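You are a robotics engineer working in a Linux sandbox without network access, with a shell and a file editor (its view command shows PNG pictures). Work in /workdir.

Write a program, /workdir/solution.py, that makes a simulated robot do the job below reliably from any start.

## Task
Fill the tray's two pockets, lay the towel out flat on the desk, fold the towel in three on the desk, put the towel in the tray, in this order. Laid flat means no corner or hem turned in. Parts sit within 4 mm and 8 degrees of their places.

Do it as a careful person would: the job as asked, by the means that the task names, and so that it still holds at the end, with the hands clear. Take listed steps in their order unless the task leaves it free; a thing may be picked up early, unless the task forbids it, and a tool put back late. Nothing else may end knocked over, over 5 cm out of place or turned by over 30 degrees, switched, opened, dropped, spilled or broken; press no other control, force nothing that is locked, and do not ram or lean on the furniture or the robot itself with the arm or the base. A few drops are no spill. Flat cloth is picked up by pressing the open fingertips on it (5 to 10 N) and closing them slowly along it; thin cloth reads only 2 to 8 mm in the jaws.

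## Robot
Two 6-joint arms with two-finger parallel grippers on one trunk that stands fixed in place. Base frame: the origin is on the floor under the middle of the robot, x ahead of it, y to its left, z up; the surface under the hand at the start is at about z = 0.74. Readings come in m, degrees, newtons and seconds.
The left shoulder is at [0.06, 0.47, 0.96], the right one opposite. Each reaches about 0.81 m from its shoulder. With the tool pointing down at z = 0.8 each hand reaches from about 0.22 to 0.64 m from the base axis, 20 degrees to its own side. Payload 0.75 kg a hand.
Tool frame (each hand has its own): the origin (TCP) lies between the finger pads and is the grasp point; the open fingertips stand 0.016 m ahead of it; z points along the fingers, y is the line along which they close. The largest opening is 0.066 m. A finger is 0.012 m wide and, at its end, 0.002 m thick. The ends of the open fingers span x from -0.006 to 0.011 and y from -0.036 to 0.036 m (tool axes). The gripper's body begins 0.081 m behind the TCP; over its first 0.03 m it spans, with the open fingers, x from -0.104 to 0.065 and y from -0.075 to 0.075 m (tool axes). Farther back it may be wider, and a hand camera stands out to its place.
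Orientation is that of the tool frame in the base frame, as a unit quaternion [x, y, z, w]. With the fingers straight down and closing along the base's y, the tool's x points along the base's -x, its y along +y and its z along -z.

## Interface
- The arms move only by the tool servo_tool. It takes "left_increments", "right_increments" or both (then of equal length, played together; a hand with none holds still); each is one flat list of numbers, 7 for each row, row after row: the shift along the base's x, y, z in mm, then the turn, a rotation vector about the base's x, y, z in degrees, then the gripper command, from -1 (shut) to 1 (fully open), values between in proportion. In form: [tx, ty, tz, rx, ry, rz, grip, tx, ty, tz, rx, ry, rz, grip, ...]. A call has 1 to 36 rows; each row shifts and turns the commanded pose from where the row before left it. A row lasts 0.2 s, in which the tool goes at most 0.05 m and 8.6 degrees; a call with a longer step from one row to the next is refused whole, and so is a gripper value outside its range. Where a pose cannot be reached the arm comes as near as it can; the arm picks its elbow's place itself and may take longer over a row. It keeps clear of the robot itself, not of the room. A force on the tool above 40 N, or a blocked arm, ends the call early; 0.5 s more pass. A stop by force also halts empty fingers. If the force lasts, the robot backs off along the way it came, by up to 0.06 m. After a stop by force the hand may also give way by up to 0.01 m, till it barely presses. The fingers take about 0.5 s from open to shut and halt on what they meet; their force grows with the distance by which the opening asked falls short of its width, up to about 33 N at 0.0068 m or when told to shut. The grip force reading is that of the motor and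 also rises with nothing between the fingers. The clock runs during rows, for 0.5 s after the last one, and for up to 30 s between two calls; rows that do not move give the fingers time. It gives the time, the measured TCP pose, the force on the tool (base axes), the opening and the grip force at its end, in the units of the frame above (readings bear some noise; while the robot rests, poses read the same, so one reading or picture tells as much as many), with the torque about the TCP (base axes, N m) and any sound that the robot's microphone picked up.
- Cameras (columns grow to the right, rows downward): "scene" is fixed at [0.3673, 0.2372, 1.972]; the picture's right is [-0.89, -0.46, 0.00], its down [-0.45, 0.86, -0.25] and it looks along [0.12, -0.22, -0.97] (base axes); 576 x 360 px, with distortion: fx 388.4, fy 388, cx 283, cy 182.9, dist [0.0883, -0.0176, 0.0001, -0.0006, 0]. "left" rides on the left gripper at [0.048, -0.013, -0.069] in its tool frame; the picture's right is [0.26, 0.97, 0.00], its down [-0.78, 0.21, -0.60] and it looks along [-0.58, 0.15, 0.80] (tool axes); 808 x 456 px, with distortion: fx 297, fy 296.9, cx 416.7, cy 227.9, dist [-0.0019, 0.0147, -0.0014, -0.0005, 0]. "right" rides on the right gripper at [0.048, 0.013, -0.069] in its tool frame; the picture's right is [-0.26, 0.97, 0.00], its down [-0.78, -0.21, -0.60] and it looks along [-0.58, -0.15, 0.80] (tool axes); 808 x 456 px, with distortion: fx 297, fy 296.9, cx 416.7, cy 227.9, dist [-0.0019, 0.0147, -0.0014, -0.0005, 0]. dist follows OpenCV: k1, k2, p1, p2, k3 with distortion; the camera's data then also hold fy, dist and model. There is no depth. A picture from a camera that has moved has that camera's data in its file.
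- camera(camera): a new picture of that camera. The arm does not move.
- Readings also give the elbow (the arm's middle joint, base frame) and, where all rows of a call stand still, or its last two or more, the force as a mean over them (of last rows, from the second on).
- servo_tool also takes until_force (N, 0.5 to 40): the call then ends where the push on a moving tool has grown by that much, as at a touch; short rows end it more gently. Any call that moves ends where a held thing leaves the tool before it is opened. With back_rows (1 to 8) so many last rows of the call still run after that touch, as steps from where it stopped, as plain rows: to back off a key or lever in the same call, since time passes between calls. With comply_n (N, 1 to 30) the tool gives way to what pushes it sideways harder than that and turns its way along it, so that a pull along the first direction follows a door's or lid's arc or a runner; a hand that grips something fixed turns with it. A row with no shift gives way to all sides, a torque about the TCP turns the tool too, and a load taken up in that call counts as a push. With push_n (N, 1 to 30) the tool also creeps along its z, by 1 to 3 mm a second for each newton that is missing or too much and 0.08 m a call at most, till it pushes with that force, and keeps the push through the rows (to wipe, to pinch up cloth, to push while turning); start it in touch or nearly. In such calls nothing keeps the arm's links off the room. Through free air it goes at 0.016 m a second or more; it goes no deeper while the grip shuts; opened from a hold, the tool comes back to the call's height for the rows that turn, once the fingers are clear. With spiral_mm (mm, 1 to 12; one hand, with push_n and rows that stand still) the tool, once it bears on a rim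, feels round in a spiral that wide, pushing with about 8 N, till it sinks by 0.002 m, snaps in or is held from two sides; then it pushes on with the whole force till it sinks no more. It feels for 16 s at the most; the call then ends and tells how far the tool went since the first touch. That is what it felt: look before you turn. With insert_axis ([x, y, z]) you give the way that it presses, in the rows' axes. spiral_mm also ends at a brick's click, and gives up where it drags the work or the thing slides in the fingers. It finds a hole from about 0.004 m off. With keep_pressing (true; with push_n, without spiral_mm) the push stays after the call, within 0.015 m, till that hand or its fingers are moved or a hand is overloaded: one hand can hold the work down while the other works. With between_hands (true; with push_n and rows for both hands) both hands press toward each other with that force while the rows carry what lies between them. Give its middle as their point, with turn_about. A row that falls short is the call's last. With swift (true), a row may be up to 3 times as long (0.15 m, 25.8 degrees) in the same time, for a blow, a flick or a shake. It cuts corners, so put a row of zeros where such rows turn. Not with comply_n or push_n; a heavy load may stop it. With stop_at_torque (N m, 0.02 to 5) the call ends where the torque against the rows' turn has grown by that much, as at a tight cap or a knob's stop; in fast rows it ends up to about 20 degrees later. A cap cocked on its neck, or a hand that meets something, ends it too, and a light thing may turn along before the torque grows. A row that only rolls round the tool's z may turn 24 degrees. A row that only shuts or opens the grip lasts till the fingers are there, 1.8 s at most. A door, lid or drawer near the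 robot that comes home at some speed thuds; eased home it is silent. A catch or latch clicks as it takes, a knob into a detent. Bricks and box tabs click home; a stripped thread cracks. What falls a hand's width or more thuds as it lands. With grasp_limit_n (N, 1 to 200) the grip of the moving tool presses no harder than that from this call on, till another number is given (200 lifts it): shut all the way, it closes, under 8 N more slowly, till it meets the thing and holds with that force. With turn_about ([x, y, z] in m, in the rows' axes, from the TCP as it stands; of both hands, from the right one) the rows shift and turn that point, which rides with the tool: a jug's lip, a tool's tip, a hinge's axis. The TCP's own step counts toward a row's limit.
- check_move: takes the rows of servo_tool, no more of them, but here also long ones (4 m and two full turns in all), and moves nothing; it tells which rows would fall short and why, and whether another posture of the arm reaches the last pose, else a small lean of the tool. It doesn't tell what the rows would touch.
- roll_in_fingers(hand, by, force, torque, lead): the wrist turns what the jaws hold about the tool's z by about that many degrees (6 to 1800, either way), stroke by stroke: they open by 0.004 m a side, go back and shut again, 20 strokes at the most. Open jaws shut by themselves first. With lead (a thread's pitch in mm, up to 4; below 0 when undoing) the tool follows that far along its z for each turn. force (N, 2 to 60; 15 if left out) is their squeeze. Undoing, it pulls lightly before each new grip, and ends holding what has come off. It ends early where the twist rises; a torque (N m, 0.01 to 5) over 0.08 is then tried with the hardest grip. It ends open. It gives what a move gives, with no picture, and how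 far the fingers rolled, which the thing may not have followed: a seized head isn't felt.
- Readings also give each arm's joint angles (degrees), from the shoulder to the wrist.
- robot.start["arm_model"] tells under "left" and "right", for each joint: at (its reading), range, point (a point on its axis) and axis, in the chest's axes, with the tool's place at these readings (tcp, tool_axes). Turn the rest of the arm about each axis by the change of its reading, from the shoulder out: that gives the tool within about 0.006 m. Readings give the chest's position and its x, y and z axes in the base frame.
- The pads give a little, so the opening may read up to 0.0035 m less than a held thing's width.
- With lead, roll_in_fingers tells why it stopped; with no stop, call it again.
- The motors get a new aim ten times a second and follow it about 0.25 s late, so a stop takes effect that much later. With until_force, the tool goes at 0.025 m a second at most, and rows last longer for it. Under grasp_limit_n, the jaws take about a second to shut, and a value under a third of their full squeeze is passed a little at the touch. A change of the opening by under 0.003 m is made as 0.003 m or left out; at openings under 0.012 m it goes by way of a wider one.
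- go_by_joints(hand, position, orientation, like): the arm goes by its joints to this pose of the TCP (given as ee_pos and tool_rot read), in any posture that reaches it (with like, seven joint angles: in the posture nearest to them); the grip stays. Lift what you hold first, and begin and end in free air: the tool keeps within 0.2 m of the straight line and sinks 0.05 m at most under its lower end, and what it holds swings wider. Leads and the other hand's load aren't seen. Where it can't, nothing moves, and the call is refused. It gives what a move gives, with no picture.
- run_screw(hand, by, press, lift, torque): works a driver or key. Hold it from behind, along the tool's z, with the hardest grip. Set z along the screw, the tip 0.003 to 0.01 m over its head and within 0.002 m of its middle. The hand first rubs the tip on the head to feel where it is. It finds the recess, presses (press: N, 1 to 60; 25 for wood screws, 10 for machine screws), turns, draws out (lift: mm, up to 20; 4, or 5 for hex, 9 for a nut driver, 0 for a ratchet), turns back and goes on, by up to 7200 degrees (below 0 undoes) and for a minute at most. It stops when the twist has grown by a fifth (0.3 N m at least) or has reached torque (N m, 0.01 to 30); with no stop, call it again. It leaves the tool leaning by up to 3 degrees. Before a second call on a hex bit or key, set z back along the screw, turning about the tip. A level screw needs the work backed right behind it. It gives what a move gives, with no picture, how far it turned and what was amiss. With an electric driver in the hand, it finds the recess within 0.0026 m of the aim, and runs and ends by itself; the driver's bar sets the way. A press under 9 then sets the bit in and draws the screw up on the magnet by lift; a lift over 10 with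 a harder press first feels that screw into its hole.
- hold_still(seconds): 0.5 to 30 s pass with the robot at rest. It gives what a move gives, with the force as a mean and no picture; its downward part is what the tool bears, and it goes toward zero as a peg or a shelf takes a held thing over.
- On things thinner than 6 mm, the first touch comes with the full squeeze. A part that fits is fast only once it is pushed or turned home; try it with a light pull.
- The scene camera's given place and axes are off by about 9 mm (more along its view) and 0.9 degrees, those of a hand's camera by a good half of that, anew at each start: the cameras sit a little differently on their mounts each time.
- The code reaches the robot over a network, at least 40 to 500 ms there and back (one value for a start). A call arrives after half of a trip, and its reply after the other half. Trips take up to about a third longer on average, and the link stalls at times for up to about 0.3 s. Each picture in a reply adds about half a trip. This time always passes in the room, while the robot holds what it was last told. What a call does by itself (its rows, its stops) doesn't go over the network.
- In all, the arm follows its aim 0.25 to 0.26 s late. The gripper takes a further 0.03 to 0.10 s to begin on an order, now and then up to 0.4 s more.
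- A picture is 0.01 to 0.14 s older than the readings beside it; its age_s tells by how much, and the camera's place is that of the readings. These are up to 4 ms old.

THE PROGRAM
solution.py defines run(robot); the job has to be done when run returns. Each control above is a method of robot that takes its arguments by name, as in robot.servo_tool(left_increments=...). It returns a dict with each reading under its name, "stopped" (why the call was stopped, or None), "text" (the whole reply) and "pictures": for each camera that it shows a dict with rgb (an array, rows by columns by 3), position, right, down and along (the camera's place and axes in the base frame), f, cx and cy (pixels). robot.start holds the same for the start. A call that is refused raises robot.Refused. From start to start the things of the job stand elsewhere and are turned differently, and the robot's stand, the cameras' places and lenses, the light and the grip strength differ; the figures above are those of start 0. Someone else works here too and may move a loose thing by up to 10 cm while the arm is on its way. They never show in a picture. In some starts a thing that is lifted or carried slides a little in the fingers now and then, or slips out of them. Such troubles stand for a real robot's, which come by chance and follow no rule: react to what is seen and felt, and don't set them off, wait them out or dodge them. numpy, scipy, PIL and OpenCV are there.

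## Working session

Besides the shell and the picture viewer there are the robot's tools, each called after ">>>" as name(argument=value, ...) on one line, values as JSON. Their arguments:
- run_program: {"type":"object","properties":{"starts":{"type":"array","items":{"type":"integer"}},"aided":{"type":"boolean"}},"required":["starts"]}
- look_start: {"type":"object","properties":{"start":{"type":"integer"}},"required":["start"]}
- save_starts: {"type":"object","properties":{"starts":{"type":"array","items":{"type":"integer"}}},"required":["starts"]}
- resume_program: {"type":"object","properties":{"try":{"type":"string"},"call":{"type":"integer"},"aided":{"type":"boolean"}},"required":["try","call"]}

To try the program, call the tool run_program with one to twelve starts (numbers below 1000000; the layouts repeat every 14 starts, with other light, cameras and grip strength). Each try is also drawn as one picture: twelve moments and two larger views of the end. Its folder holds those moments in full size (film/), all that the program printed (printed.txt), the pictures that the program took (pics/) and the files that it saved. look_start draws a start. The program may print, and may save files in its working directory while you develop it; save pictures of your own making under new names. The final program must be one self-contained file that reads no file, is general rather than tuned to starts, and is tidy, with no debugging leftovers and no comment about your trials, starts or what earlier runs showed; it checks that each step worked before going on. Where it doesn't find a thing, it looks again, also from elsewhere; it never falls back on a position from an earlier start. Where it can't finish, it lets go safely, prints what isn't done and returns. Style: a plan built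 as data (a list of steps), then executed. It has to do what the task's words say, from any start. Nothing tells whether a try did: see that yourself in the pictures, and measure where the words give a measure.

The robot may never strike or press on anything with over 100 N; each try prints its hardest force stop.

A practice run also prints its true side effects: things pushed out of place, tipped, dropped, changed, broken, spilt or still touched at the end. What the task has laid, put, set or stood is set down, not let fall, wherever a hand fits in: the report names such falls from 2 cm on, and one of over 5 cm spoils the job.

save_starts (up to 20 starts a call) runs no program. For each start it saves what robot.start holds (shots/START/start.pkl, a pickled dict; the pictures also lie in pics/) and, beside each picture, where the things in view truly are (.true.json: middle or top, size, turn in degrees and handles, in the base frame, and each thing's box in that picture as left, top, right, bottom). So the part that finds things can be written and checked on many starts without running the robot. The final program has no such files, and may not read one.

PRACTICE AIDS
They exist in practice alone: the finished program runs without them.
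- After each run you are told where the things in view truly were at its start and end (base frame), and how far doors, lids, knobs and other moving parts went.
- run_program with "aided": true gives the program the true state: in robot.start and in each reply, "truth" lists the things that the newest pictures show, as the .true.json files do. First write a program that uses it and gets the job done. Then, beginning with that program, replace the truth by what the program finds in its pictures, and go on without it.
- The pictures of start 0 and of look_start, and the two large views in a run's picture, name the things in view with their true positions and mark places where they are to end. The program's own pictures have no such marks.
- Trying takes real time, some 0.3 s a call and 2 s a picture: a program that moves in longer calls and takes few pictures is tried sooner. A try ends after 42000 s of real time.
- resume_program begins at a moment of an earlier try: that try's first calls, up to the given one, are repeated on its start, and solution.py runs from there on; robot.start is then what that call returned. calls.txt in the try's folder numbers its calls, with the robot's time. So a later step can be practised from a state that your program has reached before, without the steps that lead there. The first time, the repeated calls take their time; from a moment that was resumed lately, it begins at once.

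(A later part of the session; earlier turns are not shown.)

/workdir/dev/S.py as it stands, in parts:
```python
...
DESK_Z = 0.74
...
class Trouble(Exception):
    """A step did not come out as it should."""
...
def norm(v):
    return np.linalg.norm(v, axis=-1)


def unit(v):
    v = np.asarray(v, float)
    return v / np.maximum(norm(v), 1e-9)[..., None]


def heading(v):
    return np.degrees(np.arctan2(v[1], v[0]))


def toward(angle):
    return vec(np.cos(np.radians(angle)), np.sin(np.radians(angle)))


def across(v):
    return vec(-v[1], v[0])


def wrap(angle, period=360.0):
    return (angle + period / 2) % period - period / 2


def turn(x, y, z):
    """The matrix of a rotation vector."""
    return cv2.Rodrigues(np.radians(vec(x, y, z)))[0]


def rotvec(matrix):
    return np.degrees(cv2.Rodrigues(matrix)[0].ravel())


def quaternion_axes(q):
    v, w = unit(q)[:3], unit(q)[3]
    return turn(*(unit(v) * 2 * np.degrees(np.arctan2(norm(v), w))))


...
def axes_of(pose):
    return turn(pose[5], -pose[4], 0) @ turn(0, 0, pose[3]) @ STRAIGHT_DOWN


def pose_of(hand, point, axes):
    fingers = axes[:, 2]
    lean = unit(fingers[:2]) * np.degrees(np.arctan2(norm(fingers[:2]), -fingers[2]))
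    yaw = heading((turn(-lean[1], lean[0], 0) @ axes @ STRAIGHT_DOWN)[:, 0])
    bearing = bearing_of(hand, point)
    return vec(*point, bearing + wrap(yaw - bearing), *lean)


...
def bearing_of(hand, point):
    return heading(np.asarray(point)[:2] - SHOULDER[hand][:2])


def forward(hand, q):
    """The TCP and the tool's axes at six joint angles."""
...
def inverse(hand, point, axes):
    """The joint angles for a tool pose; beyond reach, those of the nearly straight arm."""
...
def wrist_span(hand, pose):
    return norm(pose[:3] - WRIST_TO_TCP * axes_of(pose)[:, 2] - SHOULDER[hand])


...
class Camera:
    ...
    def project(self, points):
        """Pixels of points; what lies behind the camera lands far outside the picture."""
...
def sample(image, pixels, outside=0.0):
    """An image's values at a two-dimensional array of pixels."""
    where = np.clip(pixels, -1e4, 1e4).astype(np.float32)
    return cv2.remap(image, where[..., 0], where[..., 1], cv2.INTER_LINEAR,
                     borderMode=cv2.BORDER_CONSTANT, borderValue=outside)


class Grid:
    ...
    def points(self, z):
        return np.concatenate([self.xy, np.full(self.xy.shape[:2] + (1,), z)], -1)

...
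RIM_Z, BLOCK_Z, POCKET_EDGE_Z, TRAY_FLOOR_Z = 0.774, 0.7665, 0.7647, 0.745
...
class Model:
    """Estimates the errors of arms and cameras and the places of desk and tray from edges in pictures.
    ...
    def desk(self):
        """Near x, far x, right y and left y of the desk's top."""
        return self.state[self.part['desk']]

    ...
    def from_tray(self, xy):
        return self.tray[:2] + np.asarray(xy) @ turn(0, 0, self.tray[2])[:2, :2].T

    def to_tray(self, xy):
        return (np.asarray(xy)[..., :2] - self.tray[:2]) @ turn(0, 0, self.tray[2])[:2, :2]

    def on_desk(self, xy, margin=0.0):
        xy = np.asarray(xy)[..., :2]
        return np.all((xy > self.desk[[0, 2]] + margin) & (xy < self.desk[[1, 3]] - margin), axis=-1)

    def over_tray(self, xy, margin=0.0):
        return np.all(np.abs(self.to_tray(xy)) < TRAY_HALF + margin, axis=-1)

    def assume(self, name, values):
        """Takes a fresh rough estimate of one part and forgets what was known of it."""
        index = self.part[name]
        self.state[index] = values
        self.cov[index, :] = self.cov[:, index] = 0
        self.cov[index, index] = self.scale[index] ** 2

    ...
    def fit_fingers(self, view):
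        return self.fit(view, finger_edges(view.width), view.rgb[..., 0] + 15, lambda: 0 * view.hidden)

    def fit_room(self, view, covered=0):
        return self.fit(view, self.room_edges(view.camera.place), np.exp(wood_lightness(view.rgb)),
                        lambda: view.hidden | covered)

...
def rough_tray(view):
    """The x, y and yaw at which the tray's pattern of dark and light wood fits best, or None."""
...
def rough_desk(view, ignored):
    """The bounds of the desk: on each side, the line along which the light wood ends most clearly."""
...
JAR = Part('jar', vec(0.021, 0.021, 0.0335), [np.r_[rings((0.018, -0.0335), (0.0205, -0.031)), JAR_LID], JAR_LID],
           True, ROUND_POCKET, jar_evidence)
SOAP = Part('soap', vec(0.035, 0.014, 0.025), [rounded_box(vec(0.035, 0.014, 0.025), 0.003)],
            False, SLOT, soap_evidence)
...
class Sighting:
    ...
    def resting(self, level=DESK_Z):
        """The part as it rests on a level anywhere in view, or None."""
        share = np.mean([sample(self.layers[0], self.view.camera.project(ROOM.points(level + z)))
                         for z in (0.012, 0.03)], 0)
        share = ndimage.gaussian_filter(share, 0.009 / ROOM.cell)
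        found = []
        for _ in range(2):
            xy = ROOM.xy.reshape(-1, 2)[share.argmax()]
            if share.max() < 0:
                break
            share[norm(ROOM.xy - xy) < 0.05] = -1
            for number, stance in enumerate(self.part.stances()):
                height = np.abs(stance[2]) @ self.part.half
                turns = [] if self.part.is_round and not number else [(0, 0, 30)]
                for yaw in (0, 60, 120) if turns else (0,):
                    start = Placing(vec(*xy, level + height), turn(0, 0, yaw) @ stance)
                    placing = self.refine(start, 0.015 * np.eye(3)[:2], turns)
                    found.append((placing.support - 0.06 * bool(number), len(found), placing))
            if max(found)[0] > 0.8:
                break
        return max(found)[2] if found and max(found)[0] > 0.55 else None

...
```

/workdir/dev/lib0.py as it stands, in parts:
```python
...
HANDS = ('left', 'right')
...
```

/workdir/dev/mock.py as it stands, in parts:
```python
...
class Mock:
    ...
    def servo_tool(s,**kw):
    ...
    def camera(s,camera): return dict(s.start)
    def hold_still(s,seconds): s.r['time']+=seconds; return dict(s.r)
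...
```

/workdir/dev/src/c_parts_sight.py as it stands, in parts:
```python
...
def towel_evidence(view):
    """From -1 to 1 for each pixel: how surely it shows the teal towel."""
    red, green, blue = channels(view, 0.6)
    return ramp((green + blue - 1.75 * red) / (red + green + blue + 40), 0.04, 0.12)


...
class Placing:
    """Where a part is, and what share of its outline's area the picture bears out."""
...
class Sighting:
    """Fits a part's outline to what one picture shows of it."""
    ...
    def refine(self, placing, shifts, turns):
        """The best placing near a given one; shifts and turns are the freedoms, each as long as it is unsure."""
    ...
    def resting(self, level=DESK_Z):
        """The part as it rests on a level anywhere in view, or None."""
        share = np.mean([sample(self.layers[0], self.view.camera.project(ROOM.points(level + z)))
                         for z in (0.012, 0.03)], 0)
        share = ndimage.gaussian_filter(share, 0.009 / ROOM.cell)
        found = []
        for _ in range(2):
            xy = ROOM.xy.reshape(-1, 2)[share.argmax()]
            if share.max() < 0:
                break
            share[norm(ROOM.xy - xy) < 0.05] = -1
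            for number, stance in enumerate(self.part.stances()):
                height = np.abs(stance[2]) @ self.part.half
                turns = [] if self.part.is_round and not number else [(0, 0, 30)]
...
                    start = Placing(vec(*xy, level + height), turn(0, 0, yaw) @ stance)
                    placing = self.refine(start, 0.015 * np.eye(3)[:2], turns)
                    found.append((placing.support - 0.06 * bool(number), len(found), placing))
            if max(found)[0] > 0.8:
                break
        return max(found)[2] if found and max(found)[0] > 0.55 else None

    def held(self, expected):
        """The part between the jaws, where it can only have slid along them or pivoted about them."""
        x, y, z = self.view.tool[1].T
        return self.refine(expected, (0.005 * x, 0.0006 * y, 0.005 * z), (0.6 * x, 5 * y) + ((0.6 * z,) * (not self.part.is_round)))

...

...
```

```bash
cd /workdir && cat > dev/src/d_rig.py <<'EOF'


# ---------------------------------------------------------------- moving

OPEN = 0.066
ROW_SHIFT, ROW_TURN, CALL_ROWS = 0.0495, 8.5, 36
JOINT_PLAY = vec(0.34, 0.5, 0.44, 0.18, 0.14, 0.3)
HAND_CORNERS = np.array([(x, y, -0.081) for x in (-0.104, 0.065) for y in (-0.04, 0.04)]
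                        + [(0, -0.075, -0.081), (0, 0.075, -0.081), (0.068, 0, -0.06)])
PARKED = {hand: vec(0.26, 0.48 * SIDE[hand], 1.08, 0, -12, 0) for hand in HANDS}
TRAVEL_Z = 0.9


class Halt(Trouble):
    """The robot ended a move early."""


def leaning(point, yaw, lean=0.0):
    """The pose whose fingers lean toward the side that the hand's camera looks to."""
    return vec(*point, yaw, *(lean * toward(yaw)))


def reaching(hand, point, yaw=None, least=0.0, direction=None):
    """The pose at a point that leans no more than it must for the arm to get there."""
    bearing = bearing_of(hand, point)
    yaw = bearing if yaw is None else bearing + wrap(yaw - bearing)
    for lean in np.arange(least, 100):
        pose = vec(*point, yaw, *(lean * toward(bearing if direction is None else direction)))
        if wrist_span(hand, pose) < WRIST_REACH:
            break
    return pose


def moved(pose, x=0.0, y=0.0, z=0.0):
    return pose + vec(x, y, z, 0, 0, 0)


def within_reach(hand, pose):
    q = inverse(hand, pose[:3], axes_of(pose))
    return wrist_span(hand, pose) < WRIST_REACH + 0.002 and q[1] < 70 and 15 < q[4] < 120 and np.all(np.abs(q) < 170)


def limited(v, length):
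    return v * min(1.0, length / max(norm(v), 1e-9))


@dataclass
class Leg:
    """A straight piece of a hand's way, which takes at least so many rows; None keeps what was."""
    pose: np.ndarray = None
    jaw: float = None
    rows: int = 1


class Arm:
    """Turns true poses into rows. Friction keeps each joint a fixed play behind its aim, so the rows lead by that."""

    def __init__(self, hand, model, reading):
        self.hand, self.model = hand, model
        self.slack = np.zeros(6)
        self.read(reading)
        self.resume()

    def read(self, reading):
        self.joints = inverse(self.hand, vec(*reading[self.hand + '_ee_pos']),
                              quaternion_axes(reading[self.hand + '_tool_rot']))
        self.width = reading[self.hand + '_gripper_width']

    @property
    def tool(self):
        return self.model.tool(self.hand, self.joints)

    @property
    def measured(self):
        return pose_of(self.hand, *self.tool)

    def anchor(self):
        """Counts further rows from where the joints are, so that the next move makes up what the last one missed."""
        self.aim = self.joints
        self.command = forward(self.hand, self.joints + JOINT_PLAY * self.slack)

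    def resume(self):
        """Goes on from where the hand has come to rest."""
        self.pose = self.measured
        self.jaw = min(self.width, OPEN) if getattr(self, 'jaw', OPEN) else 0.0
        self.anchor()

    def row(self, pose, jaw):
        joints = self.model.joints(self.hand, pose)
        self.slack = np.clip(self.slack + (joints - self.aim) / 0.03, -1, 1)
        self.aim, self.pose, self.jaw = joints, pose, jaw
        point, axes = forward(self.hand, joints + JOINT_PLAY * self.slack)
        shift = limited(point - self.command[0], ROW_SHIFT)
        rotation = limited(rotvec(axes @ self.command[1].T), ROW_TURN)
        self.command = (self.command[0] + shift, turn(*rotation) @ self.command[1])
        return [float(value) for value in (*(1000 * shift), *rotation, np.clip(2 * jaw / OPEN - 1, -1, 1))]


class Rig:
    """The robot in true coordinates, with what has been seen of the loose things."""

    def __init__(self, robot):
        self.robot, self.model = robot, Model(robot.start)
        self.arms = {hand: Arm(hand, self.model, robot.start) for hand in HANDS}
        self.parts = {}
        self.towel_points = np.zeros((0, 2))

    def look(self, name):
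        picture = self.robot.camera(camera=name)['pictures'][name]
        return self.model.view(name, picture, self.arms[name].width if name in HANDS else 0.0)

    def go(self, ways, step=0.045, touching=False):
        """Moves hands along their ways, leg by leg together; touching tells that they end pressed on something."""
        ways = {hand: [leg if isinstance(leg, Leg) else Leg(leg) for leg in (way if isinstance(way, list) else [way])]
                for hand, way in ways.items()}
        paths = {hand: [vec(*self.arms[hand].pose, self.arms[hand].jaw)] for hand in ways}
        for legs in zip(*ways.values()):
            goals = [vec(*(path[-1][:6] if leg.pose is None else leg.pose), path[-1][6] if leg.jaw is None else leg.jaw)
                     for leg, path in zip(legs, paths.values())]
            count = max(max(leg.rows, norm((goal - path[-1])[:3]) / step, norm((goal - path[-1])[3:6]) / 7.5)
                        for leg, goal, path in zip(legs, goals, paths.values()))
            for goal, path in zip(goals, paths.values()):
                path.extend(np.linspace(path[-1], goal, int(np.ceil(count - 1e-6)) + 1)[1:])
        for first in range(1, len(next(iter(paths.values()))), CALL_ROWS):
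            self.play({hand: path[first:first + CALL_ROWS] for hand, path in paths.items()}, touching)

    def play(self, paths, touching):
        rows = {hand + '_increments': sum((self.arms[hand].row(point[:6], point[6]) for point in path), [])
                for hand, path in paths.items()}
        try:
            reading = self.robot.servo_tool(**rows)
        except self.robot.Refused as refusal:
            reading = dict(self.robot.hold_still(seconds=0.5), stopped=str(refusal))
        for hand, arm in self.arms.items():
            arm.read(reading)
            if hand in paths and (reading['stopped'] or norm(arm.tool[0] - arm.pose[:3]) > 0.035):
                arm.resume()
            elif hand in paths and not touching:
                arm.anchor()
        if reading['stopped']:
            raise Halt(reading['stopped'])

    def settle(self, hand, pose, within=0.0008):
        """Repeats a small move until the hand has got there."""
        for _ in range(4):
            miss = self.arms[hand].measured - pose
            if norm(miss[:3]) < within and norm(miss[3:]) < 900 * within:
                break
            self.go({hand: Leg(pose, rows=2)})

    def travel(self, goals, jaw=None):
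        """Takes empty hands to poses by a way that is well above everything on the desk."""
        ways = {}
        for hand, goal in goals.items():
            start = self.arms[hand].pose
            height = TRAVEL_Z * (norm(goal[:2] - start[:2]) > 0.03 or abs(goal[3] - start[3]) > 30)
            ways[hand] = [moved(start, z=max(height - start[2], 0)), Leg(moved(goal, z=max(height - goal[2], 0)), jaw), goal]
        self.go(ways)

    def park(self, hands=HANDS):
        away = {hand: PARKED[hand] for hand in hands if norm(self.arms[hand].pose - PARKED[hand]) > 0.01}
        if away:
            self.travel(away, OPEN)


# ---------------------------------------------------------------- the survey

def covered(rig, view, *placings):
    """The pixels of a view in which loose things may hide edges of desk and tray."""
    mask = cv2.dilate((towel_evidence(view) > 0.5).astype(np.uint8), np.ones((9, 9), np.uint8))
    for part, placing in (*rig.parts.items(), *placings):
        corners = view.camera.project(placing.corners(part)).clip(-2000, 3000).astype(np.int32)
        cv2.fillConvexPoly(mask, cv2.convexHull(corners), 1)
        cv2.polylines(mask, [cv2.convexHull(corners)], True, 1, 13)
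    return mask


def locate_tray(rig):
    """Finds the tray afresh in the scene camera's picture, which it returns."""
    for turned in (0, 1):
        rig.travel({hand: PARKED[hand] + turned * vec(-0.04, 0.1 * SIDE[hand], 0, 25 * SIDE[hand], 0, 0)
                    for hand in HANDS}, OPEN)
        view = rig.look('scene')
        tray = rough_tray(view)
        if tray is not None:
            rig.model.assume('tray', tray)
            return view
    raise Trouble('the tray is not to be seen')


def survey(rig):
    """Finds desk and tray, and calibrates both arms and all cameras on their edges."""
    model = rig.model
    scene = locate_tray(rig)
    model.assume('desk', rough_desk(scene, model.over_tray(ROOM.xy, 0.02)))
    model.fit_room(scene, covered(rig, scene))
    x, y, _ = model.tray
    stations = [(leaning((0.30, 0.30, 1.05), -10, -15), leaning((0.36, -0.12, 1.0), 85, 12)),
                (PARKED['left'], leaning((x - 0.15, y, 1.02), 0, -10)),
                (leaning((0.38, 0.42, 0.95), -100), leaning((x - 0.02, y + 0.05, 0.95), -90)),
                (leaning((0.45, 0.12, 0.97), -100, 10), leaning((x - 0.15, y + 0.03, 0.9), 0)),
                (leaning((0.33, 0.18, 0.95), 20), leaning((x - 0.13, y - 0.02, 0.88), 90))]
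    fitted = dict.fromkeys(HANDS, 0)
    for number, poses in enumerate(stations):
        rig.go(dict(zip(HANDS, poses)))
        for hand in HANDS:
            view = rig.look(hand)
            if number < 3:
                model.fit_fingers(view)
            fitted[hand] += model.fit_room(view, covered(rig, view))
    if min(fitted.values()) < 3:
        raise Trouble('the edges of desk and tray do not fit the hands\' pictures')
EOF
cat > dev/src/e_parts.py <<'EOF'


# ---------------------------------------------------------------- the parts

GRIP_MIDDLE = vec(0.0035, 0, 0)
CARRY_GAP = 0.012
HANDOVER_SPOTS = np.array([(0.30, 0.0), (0.36, -0.01), (0.30, -0.06), (0.30, 0.04), (0.38, 0.04)])
TIPPING_SPOTS = np.array([(0.40, -0.09), (0.36, -0.06), (0.44, -0.11)])
TIP_FROM, TIP_TO = 42.0, -48.0


def lookouts(model):
    """Pairs of poses from which the hands' cameras see the whole desk and the tray between them."""
    x, y, _ = model.tray
    return [(leaning((0.30, 0.30, 1.05), -10, -15), leaning((0.28, -0.12, 1.0), 30, -5)),
            (leaning((0.38, 0.42, 0.95), -100), leaning((x - 0.1, y - 0.03, 0.93), 90)),
            (leaning((0.42, 0.15, 0.97), -100), leaning((x - 0.02, y + 0.07, 0.95), -80)),
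            (leaning((0.33, 0.18, 0.95), 60), leaning((x - 0.18, y, 0.95), 0))]


def sight(rig, part, view):
    """Where a view shows a part, be it on the desk, in its pocket or elsewhere in the tray; or None."""
    sighting = Sighting(part, view, rig.model)
    placing = sighting.resting()
    if placing is None or rig.model.over_tray(placing.point, 0.03):
        placing = sighting.in_tray() if view.name in HANDS else placing
    if placing is not None:
        rig.parts[part] = placing
    return placing


def find(rig, part):
    rig.parts.pop(part, None)
    rig.park()
    scene = rig.look('scene')
    rig.towel_points = ROOM.xy[(sample(towel_evidence(scene), scene.camera.project(ROOM.points(DESK_Z + 0.015))) > 0.5)
                               & rig.model.on_desk(ROOM.xy) & (ROOM.xy[..., 0] > PLATFORM_END + 0.04)][::7]
    if sight(rig, part, scene):
        return
    for poses in lookouts(rig.model):
        rig.travel(dict(zip(HANDS, poses)))
        if any(sight(rig, part, rig.look(hand)) for hand in HANDS):
            return
    raise Trouble(f'the {part.name} is not to be seen')


def obstacles(rig, part):
    """Points of everything else that stands on the desk."""
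    rim = rig.model.from_tray(TRAY_HALF * np.mgrid[-1:1:21j, -1:1:11j].reshape(2, -1).T)
    others = [placing.corners(other)[::3, :2] for other, placing in rig.parts.items() if other is not part]
    return np.concatenate([rim, rig.towel_points, *others])


def gaps(points, others):
    return norm(np.asarray(points)[..., None, :2] - others).min(-1)


def lengthwise(part, placing):
    """The heading of the longest of a part's level axes; from a jar that lies, it points from the lid to the foot."""
    level = np.argsort(np.abs(placing.axes[2]))[:2]
    return heading(-placing.axes[:, level[np.argmax(part.half[level])]])


def grasp_pose(rig, hand, part, placing, lean=None):
    """The pose in which a hand best takes a part, leaning as asked or else as little as it can; or None."""
    bearing, upright = bearing_of(hand, placing.point), placing.tilt < 45
    top = placing.corners(part)[:, 2].max()
    depth = (0.016 if part.is_round else 0.008) if upright else min(0.026, top - DESK_Z - 0.021)
    point = vec(*placing.point[:2], top - depth)
    if upright:
        point[:2] += (point[2] - placing.point[2]) * placing.axes[:2, 2] / placing.axes[2, 2]
    if rig.model.over_tray(point):
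        bearing = rig.model.tray[2] + 80
    if part.is_round and placing.tilt < 8:
        yaws = bearing + np.arange(-75, 76, 15)
    else:
        yaws = lengthwise(part, placing) + vec(0, 180)
    near, best = obstacles(rig, part), (np.inf, None)
    for yaw in bearing + wrap(yaws - bearing):
        fingers = point[:2] + np.outer((-0.04, 0.04), across(toward(yaw)))
        cost = abs(yaw - bearing) + 5000 * max(0.02 - gaps(fingers, near).min(), 0)
        for angle in np.arange(-10, 36, 5) if lean is None else (lean,):
            pose = leaning(point, yaw, angle)
            pose[:3] -= axes_of(pose) @ GRIP_MIDDLE
            if cost + 30 * abs(angle) < best[0] and all(within_reach(hand, moved(pose, z=z)) for z in (0, 0.06)):
                best = (cost + 30 * abs(angle), pose)
    return best[1]


def lean_of(pose):
    return np.inf if pose is None else norm(pose[4:])


def hover(rig, hand, part, lean):
    """Brings the open hand over a part, following it if it has been moved; returns the pose to take it in."""
    arm = rig.arms[hand]
    for _ in range(5):
        placing = rig.parts[part]
        pose = grasp_pose(rig, hand, part, placing, lean)
        if pose is None:
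            raise Trouble(f'the {part.name} is out of the {hand} hand\'s reach')
        above = moved(pose, z=placing.corners(part)[:, 2].max() + 0.036 - pose[2])
        if norm(arm.pose[:3] - above[:3]) < 0.008 and norm(arm.pose[3:] - above[3:]) < 20:
            return pose, above
        rig.travel({hand: above}, OPEN)
        for aside in (0, 0.05, -0.05):
            if aside:
                back = vec(*(aside * across(toward(pose[3])) - 0.03 * toward(pose[3])), 0.08)
                rig.go({hand: reaching(hand, above[:3] + back, pose[3])})
            if sight(rig, part, rig.look(hand)):
                break
        else:
            del rig.parts[part]
            raise Trouble(f'the {part.name} is no longer where it was')
    raise Trouble(f'the {part.name} does not stay in one place')


def in_tool(arm, placing):
    point, axes = arm.tool
    return Placing(axes.T @ (placing.point - point), axes.T @ placing.axes)


def in_room(tool, grip):
    return Placing(tool[0] + tool[1] @ grip.point, tool[1] @ grip.axes)


def pick(rig, hand, part, lean=None):
    """Takes a part and lifts it a little; returns how it sits in the tool's frame."""
    arm = rig.arms[hand]
    pose, above = hover(rig, hand, part, lean)
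    rig.go({hand: [above, Leg(pose, rows=3)]}, step=0.015)
    rig.settle(hand, pose, 0.0015)
    grip = in_tool(arm, rig.parts.pop(part))
    thickness = 2 * part.half[np.argmax(np.abs(grip.axes[1]))]
    if norm(arm.tool[0] - pose[:3]) > 0.005:
        raise Trouble(f'the fingers do not get down beside the {part.name}')
    rig.go({hand: [Leg(jaw=thickness + 0.004), Leg(jaw=thickness - 0.004), Leg(jaw=0.0), Leg()]}, touching=True)
    if abs(arm.width - thickness + 0.001) > 0.005:
        raise Trouble(f'the fingers did not close on the {part.name}')
    rig.go({hand: Leg(moved(pose, z=CARRY_GAP), rows=3)})
    grip.point[1] = 0
    if not part.is_round:
        across_jaws = grip.axes[:, np.argmax(np.abs(grip.axes[1]))]
        grip.axes = turning(across_jaws * np.sign(across_jaws[1]), vec(0, 1, 0)) @ grip.axes
    return grip


def turning(direction, goal):
    """The least rotation that takes one direction to another."""
    axis = np.cross(direction, goal)
    return turn(*(unit(axis) * np.degrees(np.arctan2(norm(axis), direction @ goal))))


def carry(rig, hand, part, goal):
    """Takes the held part to a pose close above the desk, round what is in the way or else over it."""
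    start, near = rig.arms[hand].pose, obstacles(rig, part)
    needed = min(0.052, *(gaps([start, goal], near) - 0.002))
    shares = np.linspace(0, 1, 12)[:, None]
    best = (np.inf, [moved(pose, z=max(0.09 + goal[2] - pose[2], 0)) for pose in (start, goal)])
    for offset in [np.zeros(2)] + [radius * toward(angle) for radius in (0.05, 0.1, 0.16) for angle in range(0, 360, 20)]:
        middle = moved((start + goal) / 2, *offset)
        legs = norm(np.diff([start[:2], middle[:2], goal[:2]], axis=0))
        way = np.r_[start + shares * (middle - start), middle + shares * (goal - middle)]
        if (legs.sum() < best[0] and gaps(way, near).min() >= max(needed, 0.025) and within_reach(hand, middle)
                and rig.model.on_desk(middle, 0.035) and middle[0] > PLATFORM_END + 0.06):
            best = (legs.sum(), [middle])
    rig.go({hand: best[1] + [goal]}, step=0.022)


def let_go(rig, hand, gap):
    arm = rig.arms[hand]
    rig.go({hand: [Leg(jaw=arm.width + 0.001), Leg(jaw=min(arm.width + gap, OPEN))]}, touching=True)
    rig.go({hand: [Leg(moved(arm.pose, z=0.035), rows=4), moved(arm.pose, z=0.07)]}, step=0.02)


def set_down(rig, hand, part, grip, spot, yaw, lean):
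    """Carries the held part to a spot of the desk and sets it down there."""
    pose = leaning((0, 0, 0), yaw, lean)
    own = in_room((pose[:3], axes_of(pose)), grip)
    pose[:3] = vec(*(spot - own.point[:2]), DESK_Z - own.corners(part)[:, 2].min())
    carry(rig, hand, part, moved(pose, z=CARRY_GAP))
    rig.go({hand: Leg(moved(pose, z=-0.002), rows=4)}, touching=True)
    rig.parts[part] = in_room(rig.arms[hand].tool, grip)
    let_go(rig, hand, OPEN)


def free_spot(rig, part, spots):
    room = np.minimum(gaps(spots, obstacles(rig, part)), 0.09) + rig.model.on_desk(spots, 0.04)
    return spots[np.argmax(room)]


def bring(rig, part):
    """Has a part stand upright where the right hand can take it straight from above."""
    for _ in range(7):
        if part not in rig.parts:
            find(rig, part)
        placing = rig.parts[part]
        leans = {hand: lean_of(grasp_pose(rig, hand, part, placing)) for hand in HANDS}
        hand = 'right' if leans['right'] <= leans['left'] else 'left'
        if hand == 'right' and leans[hand] == 0 and placing.tilt < 45:
            return
        rig.park([other for other in HANDS if other != hand])
        if hand == 'right' and leans[hand] == 0:
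            stand_up(rig, part)
            continue
        grip = pick(rig, hand, part)
        spot, pose = free_spot(rig, part, HANDOVER_SPOTS), rig.arms[hand].pose
        yaw = bearing_of('right', spot) - 180 * (hand == 'left') if not part.is_round else bearing_of(hand, spot)
        set_down(rig, hand, part, grip, spot, yaw, pose[4:] @ toward(pose[3]))
    raise Trouble(f'the {part.name} does not come to stand within the right hand\'s reach')


def stand_up(rig, part):
    """Turns a part that lies by a quarter about the jaws, having first laid it where there is room for that."""
    spot = free_spot(rig, part, TIPPING_SPOTS)
    yaw = bearing_of('right', spot) - 80
    placing = rig.parts[part]
    askew = wrap(lengthwise(part, placing) - yaw, 360 if part.is_round else 180)
    if norm(placing.point[:2] - spot) > 0.05 or abs(askew) > 20:
        grip = pick(rig, 'right', part)
        own = lengthwise(part, in_room((np.zeros(3), STRAIGHT_DOWN), grip)) * part.is_round
        set_down(rig, 'right', part, grip, spot, yaw + 180 * (abs(own) > 90), 0)
    else:
        grip = pick(rig, 'right', part, TIP_FROM)
        pose = moved(rig.arms['right'].pose, z=0.025)
        rig.go({'right': [pose, leaning(pose[:3], pose[3], TIP_TO)]}, step=0.02)
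        set_down(rig, 'right', part, grip, spot, pose[3], TIP_TO)


def over_pocket(rig, part, grip, foot_z, aside=(0.0, 0.0)):
    """The pose that holds the part upright and in line with its pocket, its foot at a given height."""
    yaw = rig.model.tray[2] + 90
    axes = axes_of(leaning((0, 0, 0), yaw))
    up = axes @ grip.axes[:, 2]
    axes = turning(up * np.sign(up[2]), vec(0, 0, 1)) @ axes
    if not part.is_round:
        axes = turn(0, 0, wrap(yaw - heading(axes @ grip.axes[:, 0]), 180)) @ axes
    middle = vec(*rig.model.from_tray(part.pocket + aside), foot_z + part.half[2])
    return pose_of('right', middle - axes @ grip.point, axes)


def regard_grip(rig, part, grip):
    """Looks at the held part; returns how it now sits in the hand, and the view."""
    arm, view = rig.arms['right'], rig.look('right')
    placing = Sighting(part, view, rig.model).held(in_room(view.tool, grip))
    return (in_tool(arm, placing) if placing.support > 0.25 else grip), view


def refit_tray(rig, view, *placings):
    """Lets a view tell anew where the tray is, as it slides at a touch."""
    index = rig.model.part['tray']
    rig.model.cov[index, index] += vec(0.002, 0.002, 0.5) ** 2
    return rig.model.fit_room(view, covered(rig, view, *placings))


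def is_seated(rig, part, placing):
    if placing is None:
        return False
    miss = vec(*(rig.model.to_tray(placing.point) - part.pocket), placing.point[2] - TRAY_FLOOR_Z - part.half[2])
    return norm(miss[:2]) < 0.003 and miss[2] < 0.004 and placing.tilt < 6


def insert(rig, part):
    """Takes a part with the right hand and sets it into its pocket."""
    arm, model = rig.arms['right'], rig.model
    rig.park(['left'])
    grip = pick(rig, 'right', part)
    clear_z, beside = RIM_Z + 0.008, vec(0.058, 0)
    if model.over_tray(arm.pose):
        rig.go({'right': moved(arm.pose, z=max(clear_z - in_room(arm.tool, grip).corners(part)[:, 2].min(), 0))}, step=0.008)
        grip, _ = regard_grip(rig, part, grip)
    else:
        entry = vec(beside[0], TRAY_HALF[1] + 0.056 - part.pocket[1])
        carry(rig, 'right', part, over_pocket(rig, part, grip, DESK_Z + CARRY_GAP, entry))
        grip, _ = regard_grip(rig, part, grip)
        rig.go({'right': over_pocket(rig, part, grip, clear_z, entry)}, step=0.015)
    rig.go({'right': over_pocket(rig, part, grip, clear_z, beside)}, step=0.02)
    view = rig.look('right')
    if not refit_tray(rig, view, (part, in_room(view.tool, grip))):
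        set_down(rig, 'right', part, grip, free_spot(rig, part, HANDOVER_SPOTS[2:]), 70, 0)
        survey(rig)
        raise Trouble('the tray is not where it was')
    rig.go({'right': over_pocket(rig, part, grip, clear_z)}, step=0.015)
    for nudge in ((0, 0), (0, 0), (0, 0.002), (0, -0.002), (0.002, 0), (-0.002, 0)):
        rig.go({'right': over_pocket(rig, part, grip, BLOCK_Z + 0.005)}, step=0.006)
        grip, _ = regard_grip(rig, part, grip)
        rig.settle('right', over_pocket(rig, part, grip, BLOCK_Z + 0.003, nudge))
        entered = over_pocket(rig, part, grip, POCKET_EDGE_Z - 0.007, nudge)
        rig.go({'right': entered}, step=0.003, touching=True)
        if arm.tool[0][2] - entered[2] < 0.0035:
            break
    rig.go({'right': moved(arm.pose, z=TRAY_FLOOR_Z - POCKET_EDGE_Z + 0.005)}, step=0.004, touching=True)
    let_go(rig, 'right', 0.011)
    if not is_seated(rig, part, sight(rig, part, rig.look('right'))):
        raise Trouble(f'the {part.name} does not sit in its pocket')
EOF
python3 - <<'EOF'
import re
p='/workdir/dev/src/c_parts_sight.py'; s=open(p).read()
s=s.replace("""                for yaw in (0, 60, 120) if turns else (0,):
""","""                for yaw in range(0, 360 if self.part.is_round else 180, 60) if turns else (0,):
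""")
s+='''
    def in_tray(self):
        """The part in its pocket or, failing that, however it has come to rest in or on the tray; or None."""
        seated = self.seated()
        if seated.support > 0.6:
            return seated
        found = [seated, self.resting(TRAY_FLOOR_Z), self.resting(BLOCK_Z)]
        found = [self.refine(placing, 0.005 * np.eye(3), 12 * np.eye(3)) for placing in found if placing is not None]
        best = max(found, key=lambda placing: placing.support)
        best = seated if seated.support > best.support - 0.1 else best
        return best if best.support > 0.3 else None
'''
open(p,'w').write(s)
EOF
```

```text
(no output)
```

```bash
cd /workdir && cat > dev/src/z_plan.py <<'EOF'


# ---------------------------------------------------------------- the plan

@dataclass
class Step:
    """A piece of the job. Its action raises Trouble unless it worked; the plan then goes back by so many steps."""
    aim: str
    action: callable
    arguments: tuple = ()
    back: int = 0
    tries: int = 6


PLAN = [
    Step('find desk and tray', survey, tries=3),
    Step('bring the jar to the right hand', bring, (JAR,)),
    Step('set the jar into its pocket', insert, (JAR,), back=1),
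    Step('bring the soap to the right hand', bring, (SOAP,)),
    Step('set the soap into its pocket', insert, (SOAP,), back=1),
]


def free_hands(rig):
    """Sets down whatever the hands hold, opens them and lifts them clear."""
    for hand, arm in rig.arms.items():
        try:
            if arm.jaw == 0 and arm.width > 0.02:
                level = RIM_Z if rig.model.over_tray(arm.pose, 0.02) else DESK_Z
                rig.go({hand: moved(arm.pose, z=min(level + 0.04 - arm.pose[2], 0))}, step=0.008, touching=True)
        except Halt:
            pass
    for hand, arm in rig.arms.items():
        try:
            rig.go({hand: [Leg(jaw=OPEN), moved(arm.pose, z=max(TRAVEL_Z - arm.pose[2], 0))]}, step=0.02)
        except Halt:
            pass


def run(robot):
    rig = Rig(robot)
    number, failures = 0, [0] * len(PLAN)
    while number < len(PLAN):
        step = PLAN[number]
        try:
            step.action(rig, *step.arguments)
            number += 1
        except Trouble as trouble:
            print(f'Could not {step.aim}: {trouble}.')
            free_hands(rig)
            failures[number] += 1
            if failures[number] == step.tries:
                print('Not done:', '; '.join(step.aim for step in PLAN[number - step.back:]))
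                return
            number -= step.back
    print('Done.')
EOF
cat > dev/dbg.py <<'EOF'


# ======================= development wrapper (not part of the final program)
import pickle, traceback, time as _time, copy as _copy, os as _os
np.set_printoptions(precision=3, suppress=True, linewidth=200)
_log = open('log.txt', 'w')
class D: calls = []; views = []; truth = []; t = 0.0; depth = 0; rig = None; reading = None; stack = []
def print(*a): _log.write('%6.1f #%d ' % (D.t, len(D.calls)) + ' ' * D.depth + ' '.join(str(x) for x in a) + '\n'); _log.flush()
class Recorder:
    def __init__(s, robot): s.robot = robot; s.start = robot.start; s.Refused = robot.Refused
    def call(s, name, kw):
        try: r = getattr(s.robot, name)(**kw)
        except s.Refused as e: print('REFUSED', e); D.calls.append((name, kw, 'refused')); raise
        keep = {k: v for k, v in r.items() if k not in ('pictures', 'text')}
        keep['pictures'] = {n: {k: v for k, v in p.items() if k != 'rgb'} for n, p in r.get('pictures', {}).items()}
        D.calls.append((name, kw, keep)); D.t = r.get('time', D.t) or D.t
        if name == 'camera': D.truth = r.get('truth') or []
        else: D.reading = r
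        if r.get('stopped'): print('STOPPED', r['stopped'])
        elif 'short' in r.get('text', ''): t = r['text']; i = t.find('short'); print('SHORT', t[max(i - 60, 0):i + 120].replace('\n', ' | '))
        return r
    def servo_tool(s, **kw): return s.call('servo_tool', kw)
    def camera(s, **kw): return s.call('camera', kw)
    def hold_still(s, **kw): return s.call('hold_still', kw)
def true(name): return next((t for t in D.truth if name in t['name']), None)
def brief(x):
    if isinstance(x, Part): return x.name
    if isinstance(x, View): return x.name
    if isinstance(x, Rig): return ''
    if isinstance(x, Placing): return 'P(%s tilt %.1f yaw %.1f sup %.2f)' % ((1000 * x.point).round(1), x.tilt, heading(x.axes[:, 0]), x.support)
    if isinstance(x, (tuple, list)): return '(' + ', '.join(brief(y) for y in x[:6]) + ')'
    if isinstance(x, dict): return '{' + ', '.join(brief(k) + ':' + brief(y) for k, y in x.items()) + '}'
    if isinstance(x, np.ndarray): return str(x) if x.size < 13 else 'arr'
    if isinstance(x, float): return '%.3f' % x
    return str(x).replace('\n', '')[:160]
def trace(name, after=None, enter=False):
    if name not in globals(): return
    f = globals()[name]
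    def g(*a, **k):
        if enter: print('>', name, *map(brief, a))
        D.depth += 1; D.stack.append(name); t0 = _time.process_time()
        try: r = f(*a, **k)
        finally: D.depth -= 1; D.stack.pop()
        if not enter or r is not None or after: print('<', name, *([] if enter else map(brief, a)), '=', brief(r), after(r, *a) if after else '', '' if enter else '[%.1fs]' % (_time.process_time() - t0))
        return r
    globals()[name] = g
    for st in PLAN:
        if st.action is f: st.action = g
def part_truth(r, rig, part, *a):
    t = true(part.name); T = true('gift tray')
    if t is None: return 'not in view'
    s = 'TRUE %s tilt %s yaw %s' % ((1000 * np.array(t['centre'])).round(), t['tilt'], t['yaw'])
    if T and t['centre'][1] < -0.2: s += ' pocket off %s' % (1000 * ((np.array(t['centre'][:2]) - T['centre'][:2]) @ turn(0, 0, T['yaw'] + 90)[:2, :2] - part.pocket)).round(1)
    return s
def tray_truth(r, rig, *a):
    T = true('gift tray'); return 'tray %s desk %s TRUE %s' % (rig.model.tray, rig.model.desk, T and (T['centre'], T['yaw']))
def towel_truth(*a):
    t = true('towel')
    return t and 'TOWEL open %s top %s %s' % (t['lies_open'], t['top_z'], np.array(t['own_corners']).round(3).tolist())
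_look = Rig.look
def look(rig, name):
    v = _look(rig, name); m = rig.model
    D.views.append(dict(call=len(D.calls), name=name, width=v.width, state=m.state.copy(), cov=m.cov.astype(np.float32), gain=dict(m.gain), mount=m.mount, stack=list(D.stack),
                        arms={h: (a.pose.copy(), a.joints.copy(), a.jaw, a.width) for h, a in rig.arms.items()}, parts={p.name: (q.point, q.axes) for p, q in rig.parts.items()}))
    return v
Rig.look = look
_settle = Rig.settle
def settle(rig, hand, pose, *a):
    n = len(D.calls); _settle(rig, hand, pose, *a); e = rig.arms[hand].measured - pose
    print('settle', len(D.calls) - n, (1000 * e[:3]).round(1), e[3:].round(1))
Rig.settle = settle
for n in ('bring', 'insert', 'find', 'pick', 'set_down', 'stand_up', 'free_hands'): trace(n, enter=True)
trace('survey', tray_truth, True); trace('sight', part_truth); trace('refit_tray', tray_truth)
trace('regard_grip', lambda r, rig, part, grip: 'room %s ' % brief(in_room(rig.arms['right'].tool, r[0])) + 'est off %s ' % (1000 * (rig.model.to_tray(in_room(rig.arms['right'].tool, r[0]).point) - part.pocket)).round(1) + part_truth(r, rig, part))
_run = run
def run(robot):
    try: _run(Recorder(robot))
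    except Exception: print(traceback.format_exc())
    st = {k: v for k, v in robot.start.items() if k != 'pictures'}
    pickle.dump(dict(calls=D.calls, views=D.views, start=st), open('log.pkl', 'wb'))
EOF
cat > dev/mk.py <<'EOF'
import glob,sys
def source():
    return ''.join(open(f).read() for f in sorted(glob.glob('/workdir/dev/src/[a-z]_*.py')))
def build():
    open('/workdir/dev/S.py','w').write(source())
if __name__=='__main__':
    build()
    if len(sys.argv)>1:
        extra=''.join(open('/workdir/dev/'+f).read() for f in sys.argv[1:] if f!='final')
        open('/workdir/solution.py','w').write(source()+extra)
        compile(source()+extra,'solution.py','exec')
EOF
python3 dev/mk.py dbg.py && python3 -m pyflakes dev/S.py 2>&1 | head
```

```text
python3.13: No module named pyflakes
```

>>> run_program(starts=[20,21], aided=true)

```text
start 20: the program ran to its end; ended at 146 s after 96 calls; force stops 0; side effects: none; picture: runs/011_start20/film.png
truly, at the start (base frame, m): bath salts jar middle [0.374, 0.338, 0.773], turned -149.0 degrees; wrapped soap middle [0.351, 0.402, 0.765], turned 5.0 degrees; towel middle [0.549, 0.338, 0.759], its own corners [[0.559, 0.407, 0.743], [0.448, 0.333, 0.743], [0.635, 0.192, 0.743], [0.592, 0.441, 0.753]], 32% lying open; desk top [0.499, 0.01, 0.74], turned -90.0 degrees; tray top [0.478, -0.335, 0.745], turned -90.0 degrees; gift tray middle [0.445, -0.335, 0.757], turned -90.0 degrees
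truly, at the end (base frame, m): bath salts jar middle [0.283, -0.287, 0.778], turned -131.0 degrees; wrapped soap middle [0.284, -0.372, 0.77], turned -90.0 degrees; towel middle [0.549, 0.338, 0.759], its own corners [[0.559, 0.407, 0.743], [0.448, 0.333, 0.743], [0.635, 0.192, 0.743], [0.592, 0.441, 0.753]], 32% lying open; desk top [0.499, 0.01, 0.74], turned -90.0 degrees; tray top [0.477, -0.335, 0.745], turned -90.0 degrees; gift tray middle [0.444, -0.335, 0.757], turned -90.0 degrees

start 21: the program ran to its end; ended at 103 s after 83 calls; force stops 0; side effects: none; picture: runs/011_start21/film.png
truly, at the start (base frame, m): bath salts jar middle [0.226, 0.287, 0.773], turned -133.0 degrees; wrapped soap middle [0.308, 0.324, 0.765], turned -34.0 degrees; towel middle [0.487, 0.305, 0.76], its own corners [[0.51, 0.372, 0.743], [0.387, 0.316, 0.743], [0.574, 0.177, 0.743], [0.484, 0.396, 0.76]], 29% lying open; desk top [0.449, 0.01, 0.74], turned -90.0 degrees; tray top [0.428, -0.335, 0.745], turned -90.0 degrees; gift tray middle [0.395, -0.335, 0.757], turned -90.0 degrees
truly, at the end (base frame, m): bath salts jar middle [0.226, 0.287, 0.773], turned -133.0 degrees; wrapped soap middle [0.308, 0.324, 0.765], turned -34.0 degrees; towel middle [0.487, 0.305, 0.76], its own corners [[0.51, 0.372, 0.743], [0.387, 0.316, 0.743], [0.574, 0.177, 0.743], [0.484, 0.396, 0.76]], 29% lying open; desk top [0.449, 0.01, 0.74], turned -90.0 degrees; tray top [0.428, -0.335, 0.745], turned -90.0 degrees; gift tray middle [0.395, -0.335, 0.757], turned -90.0 degrees
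```

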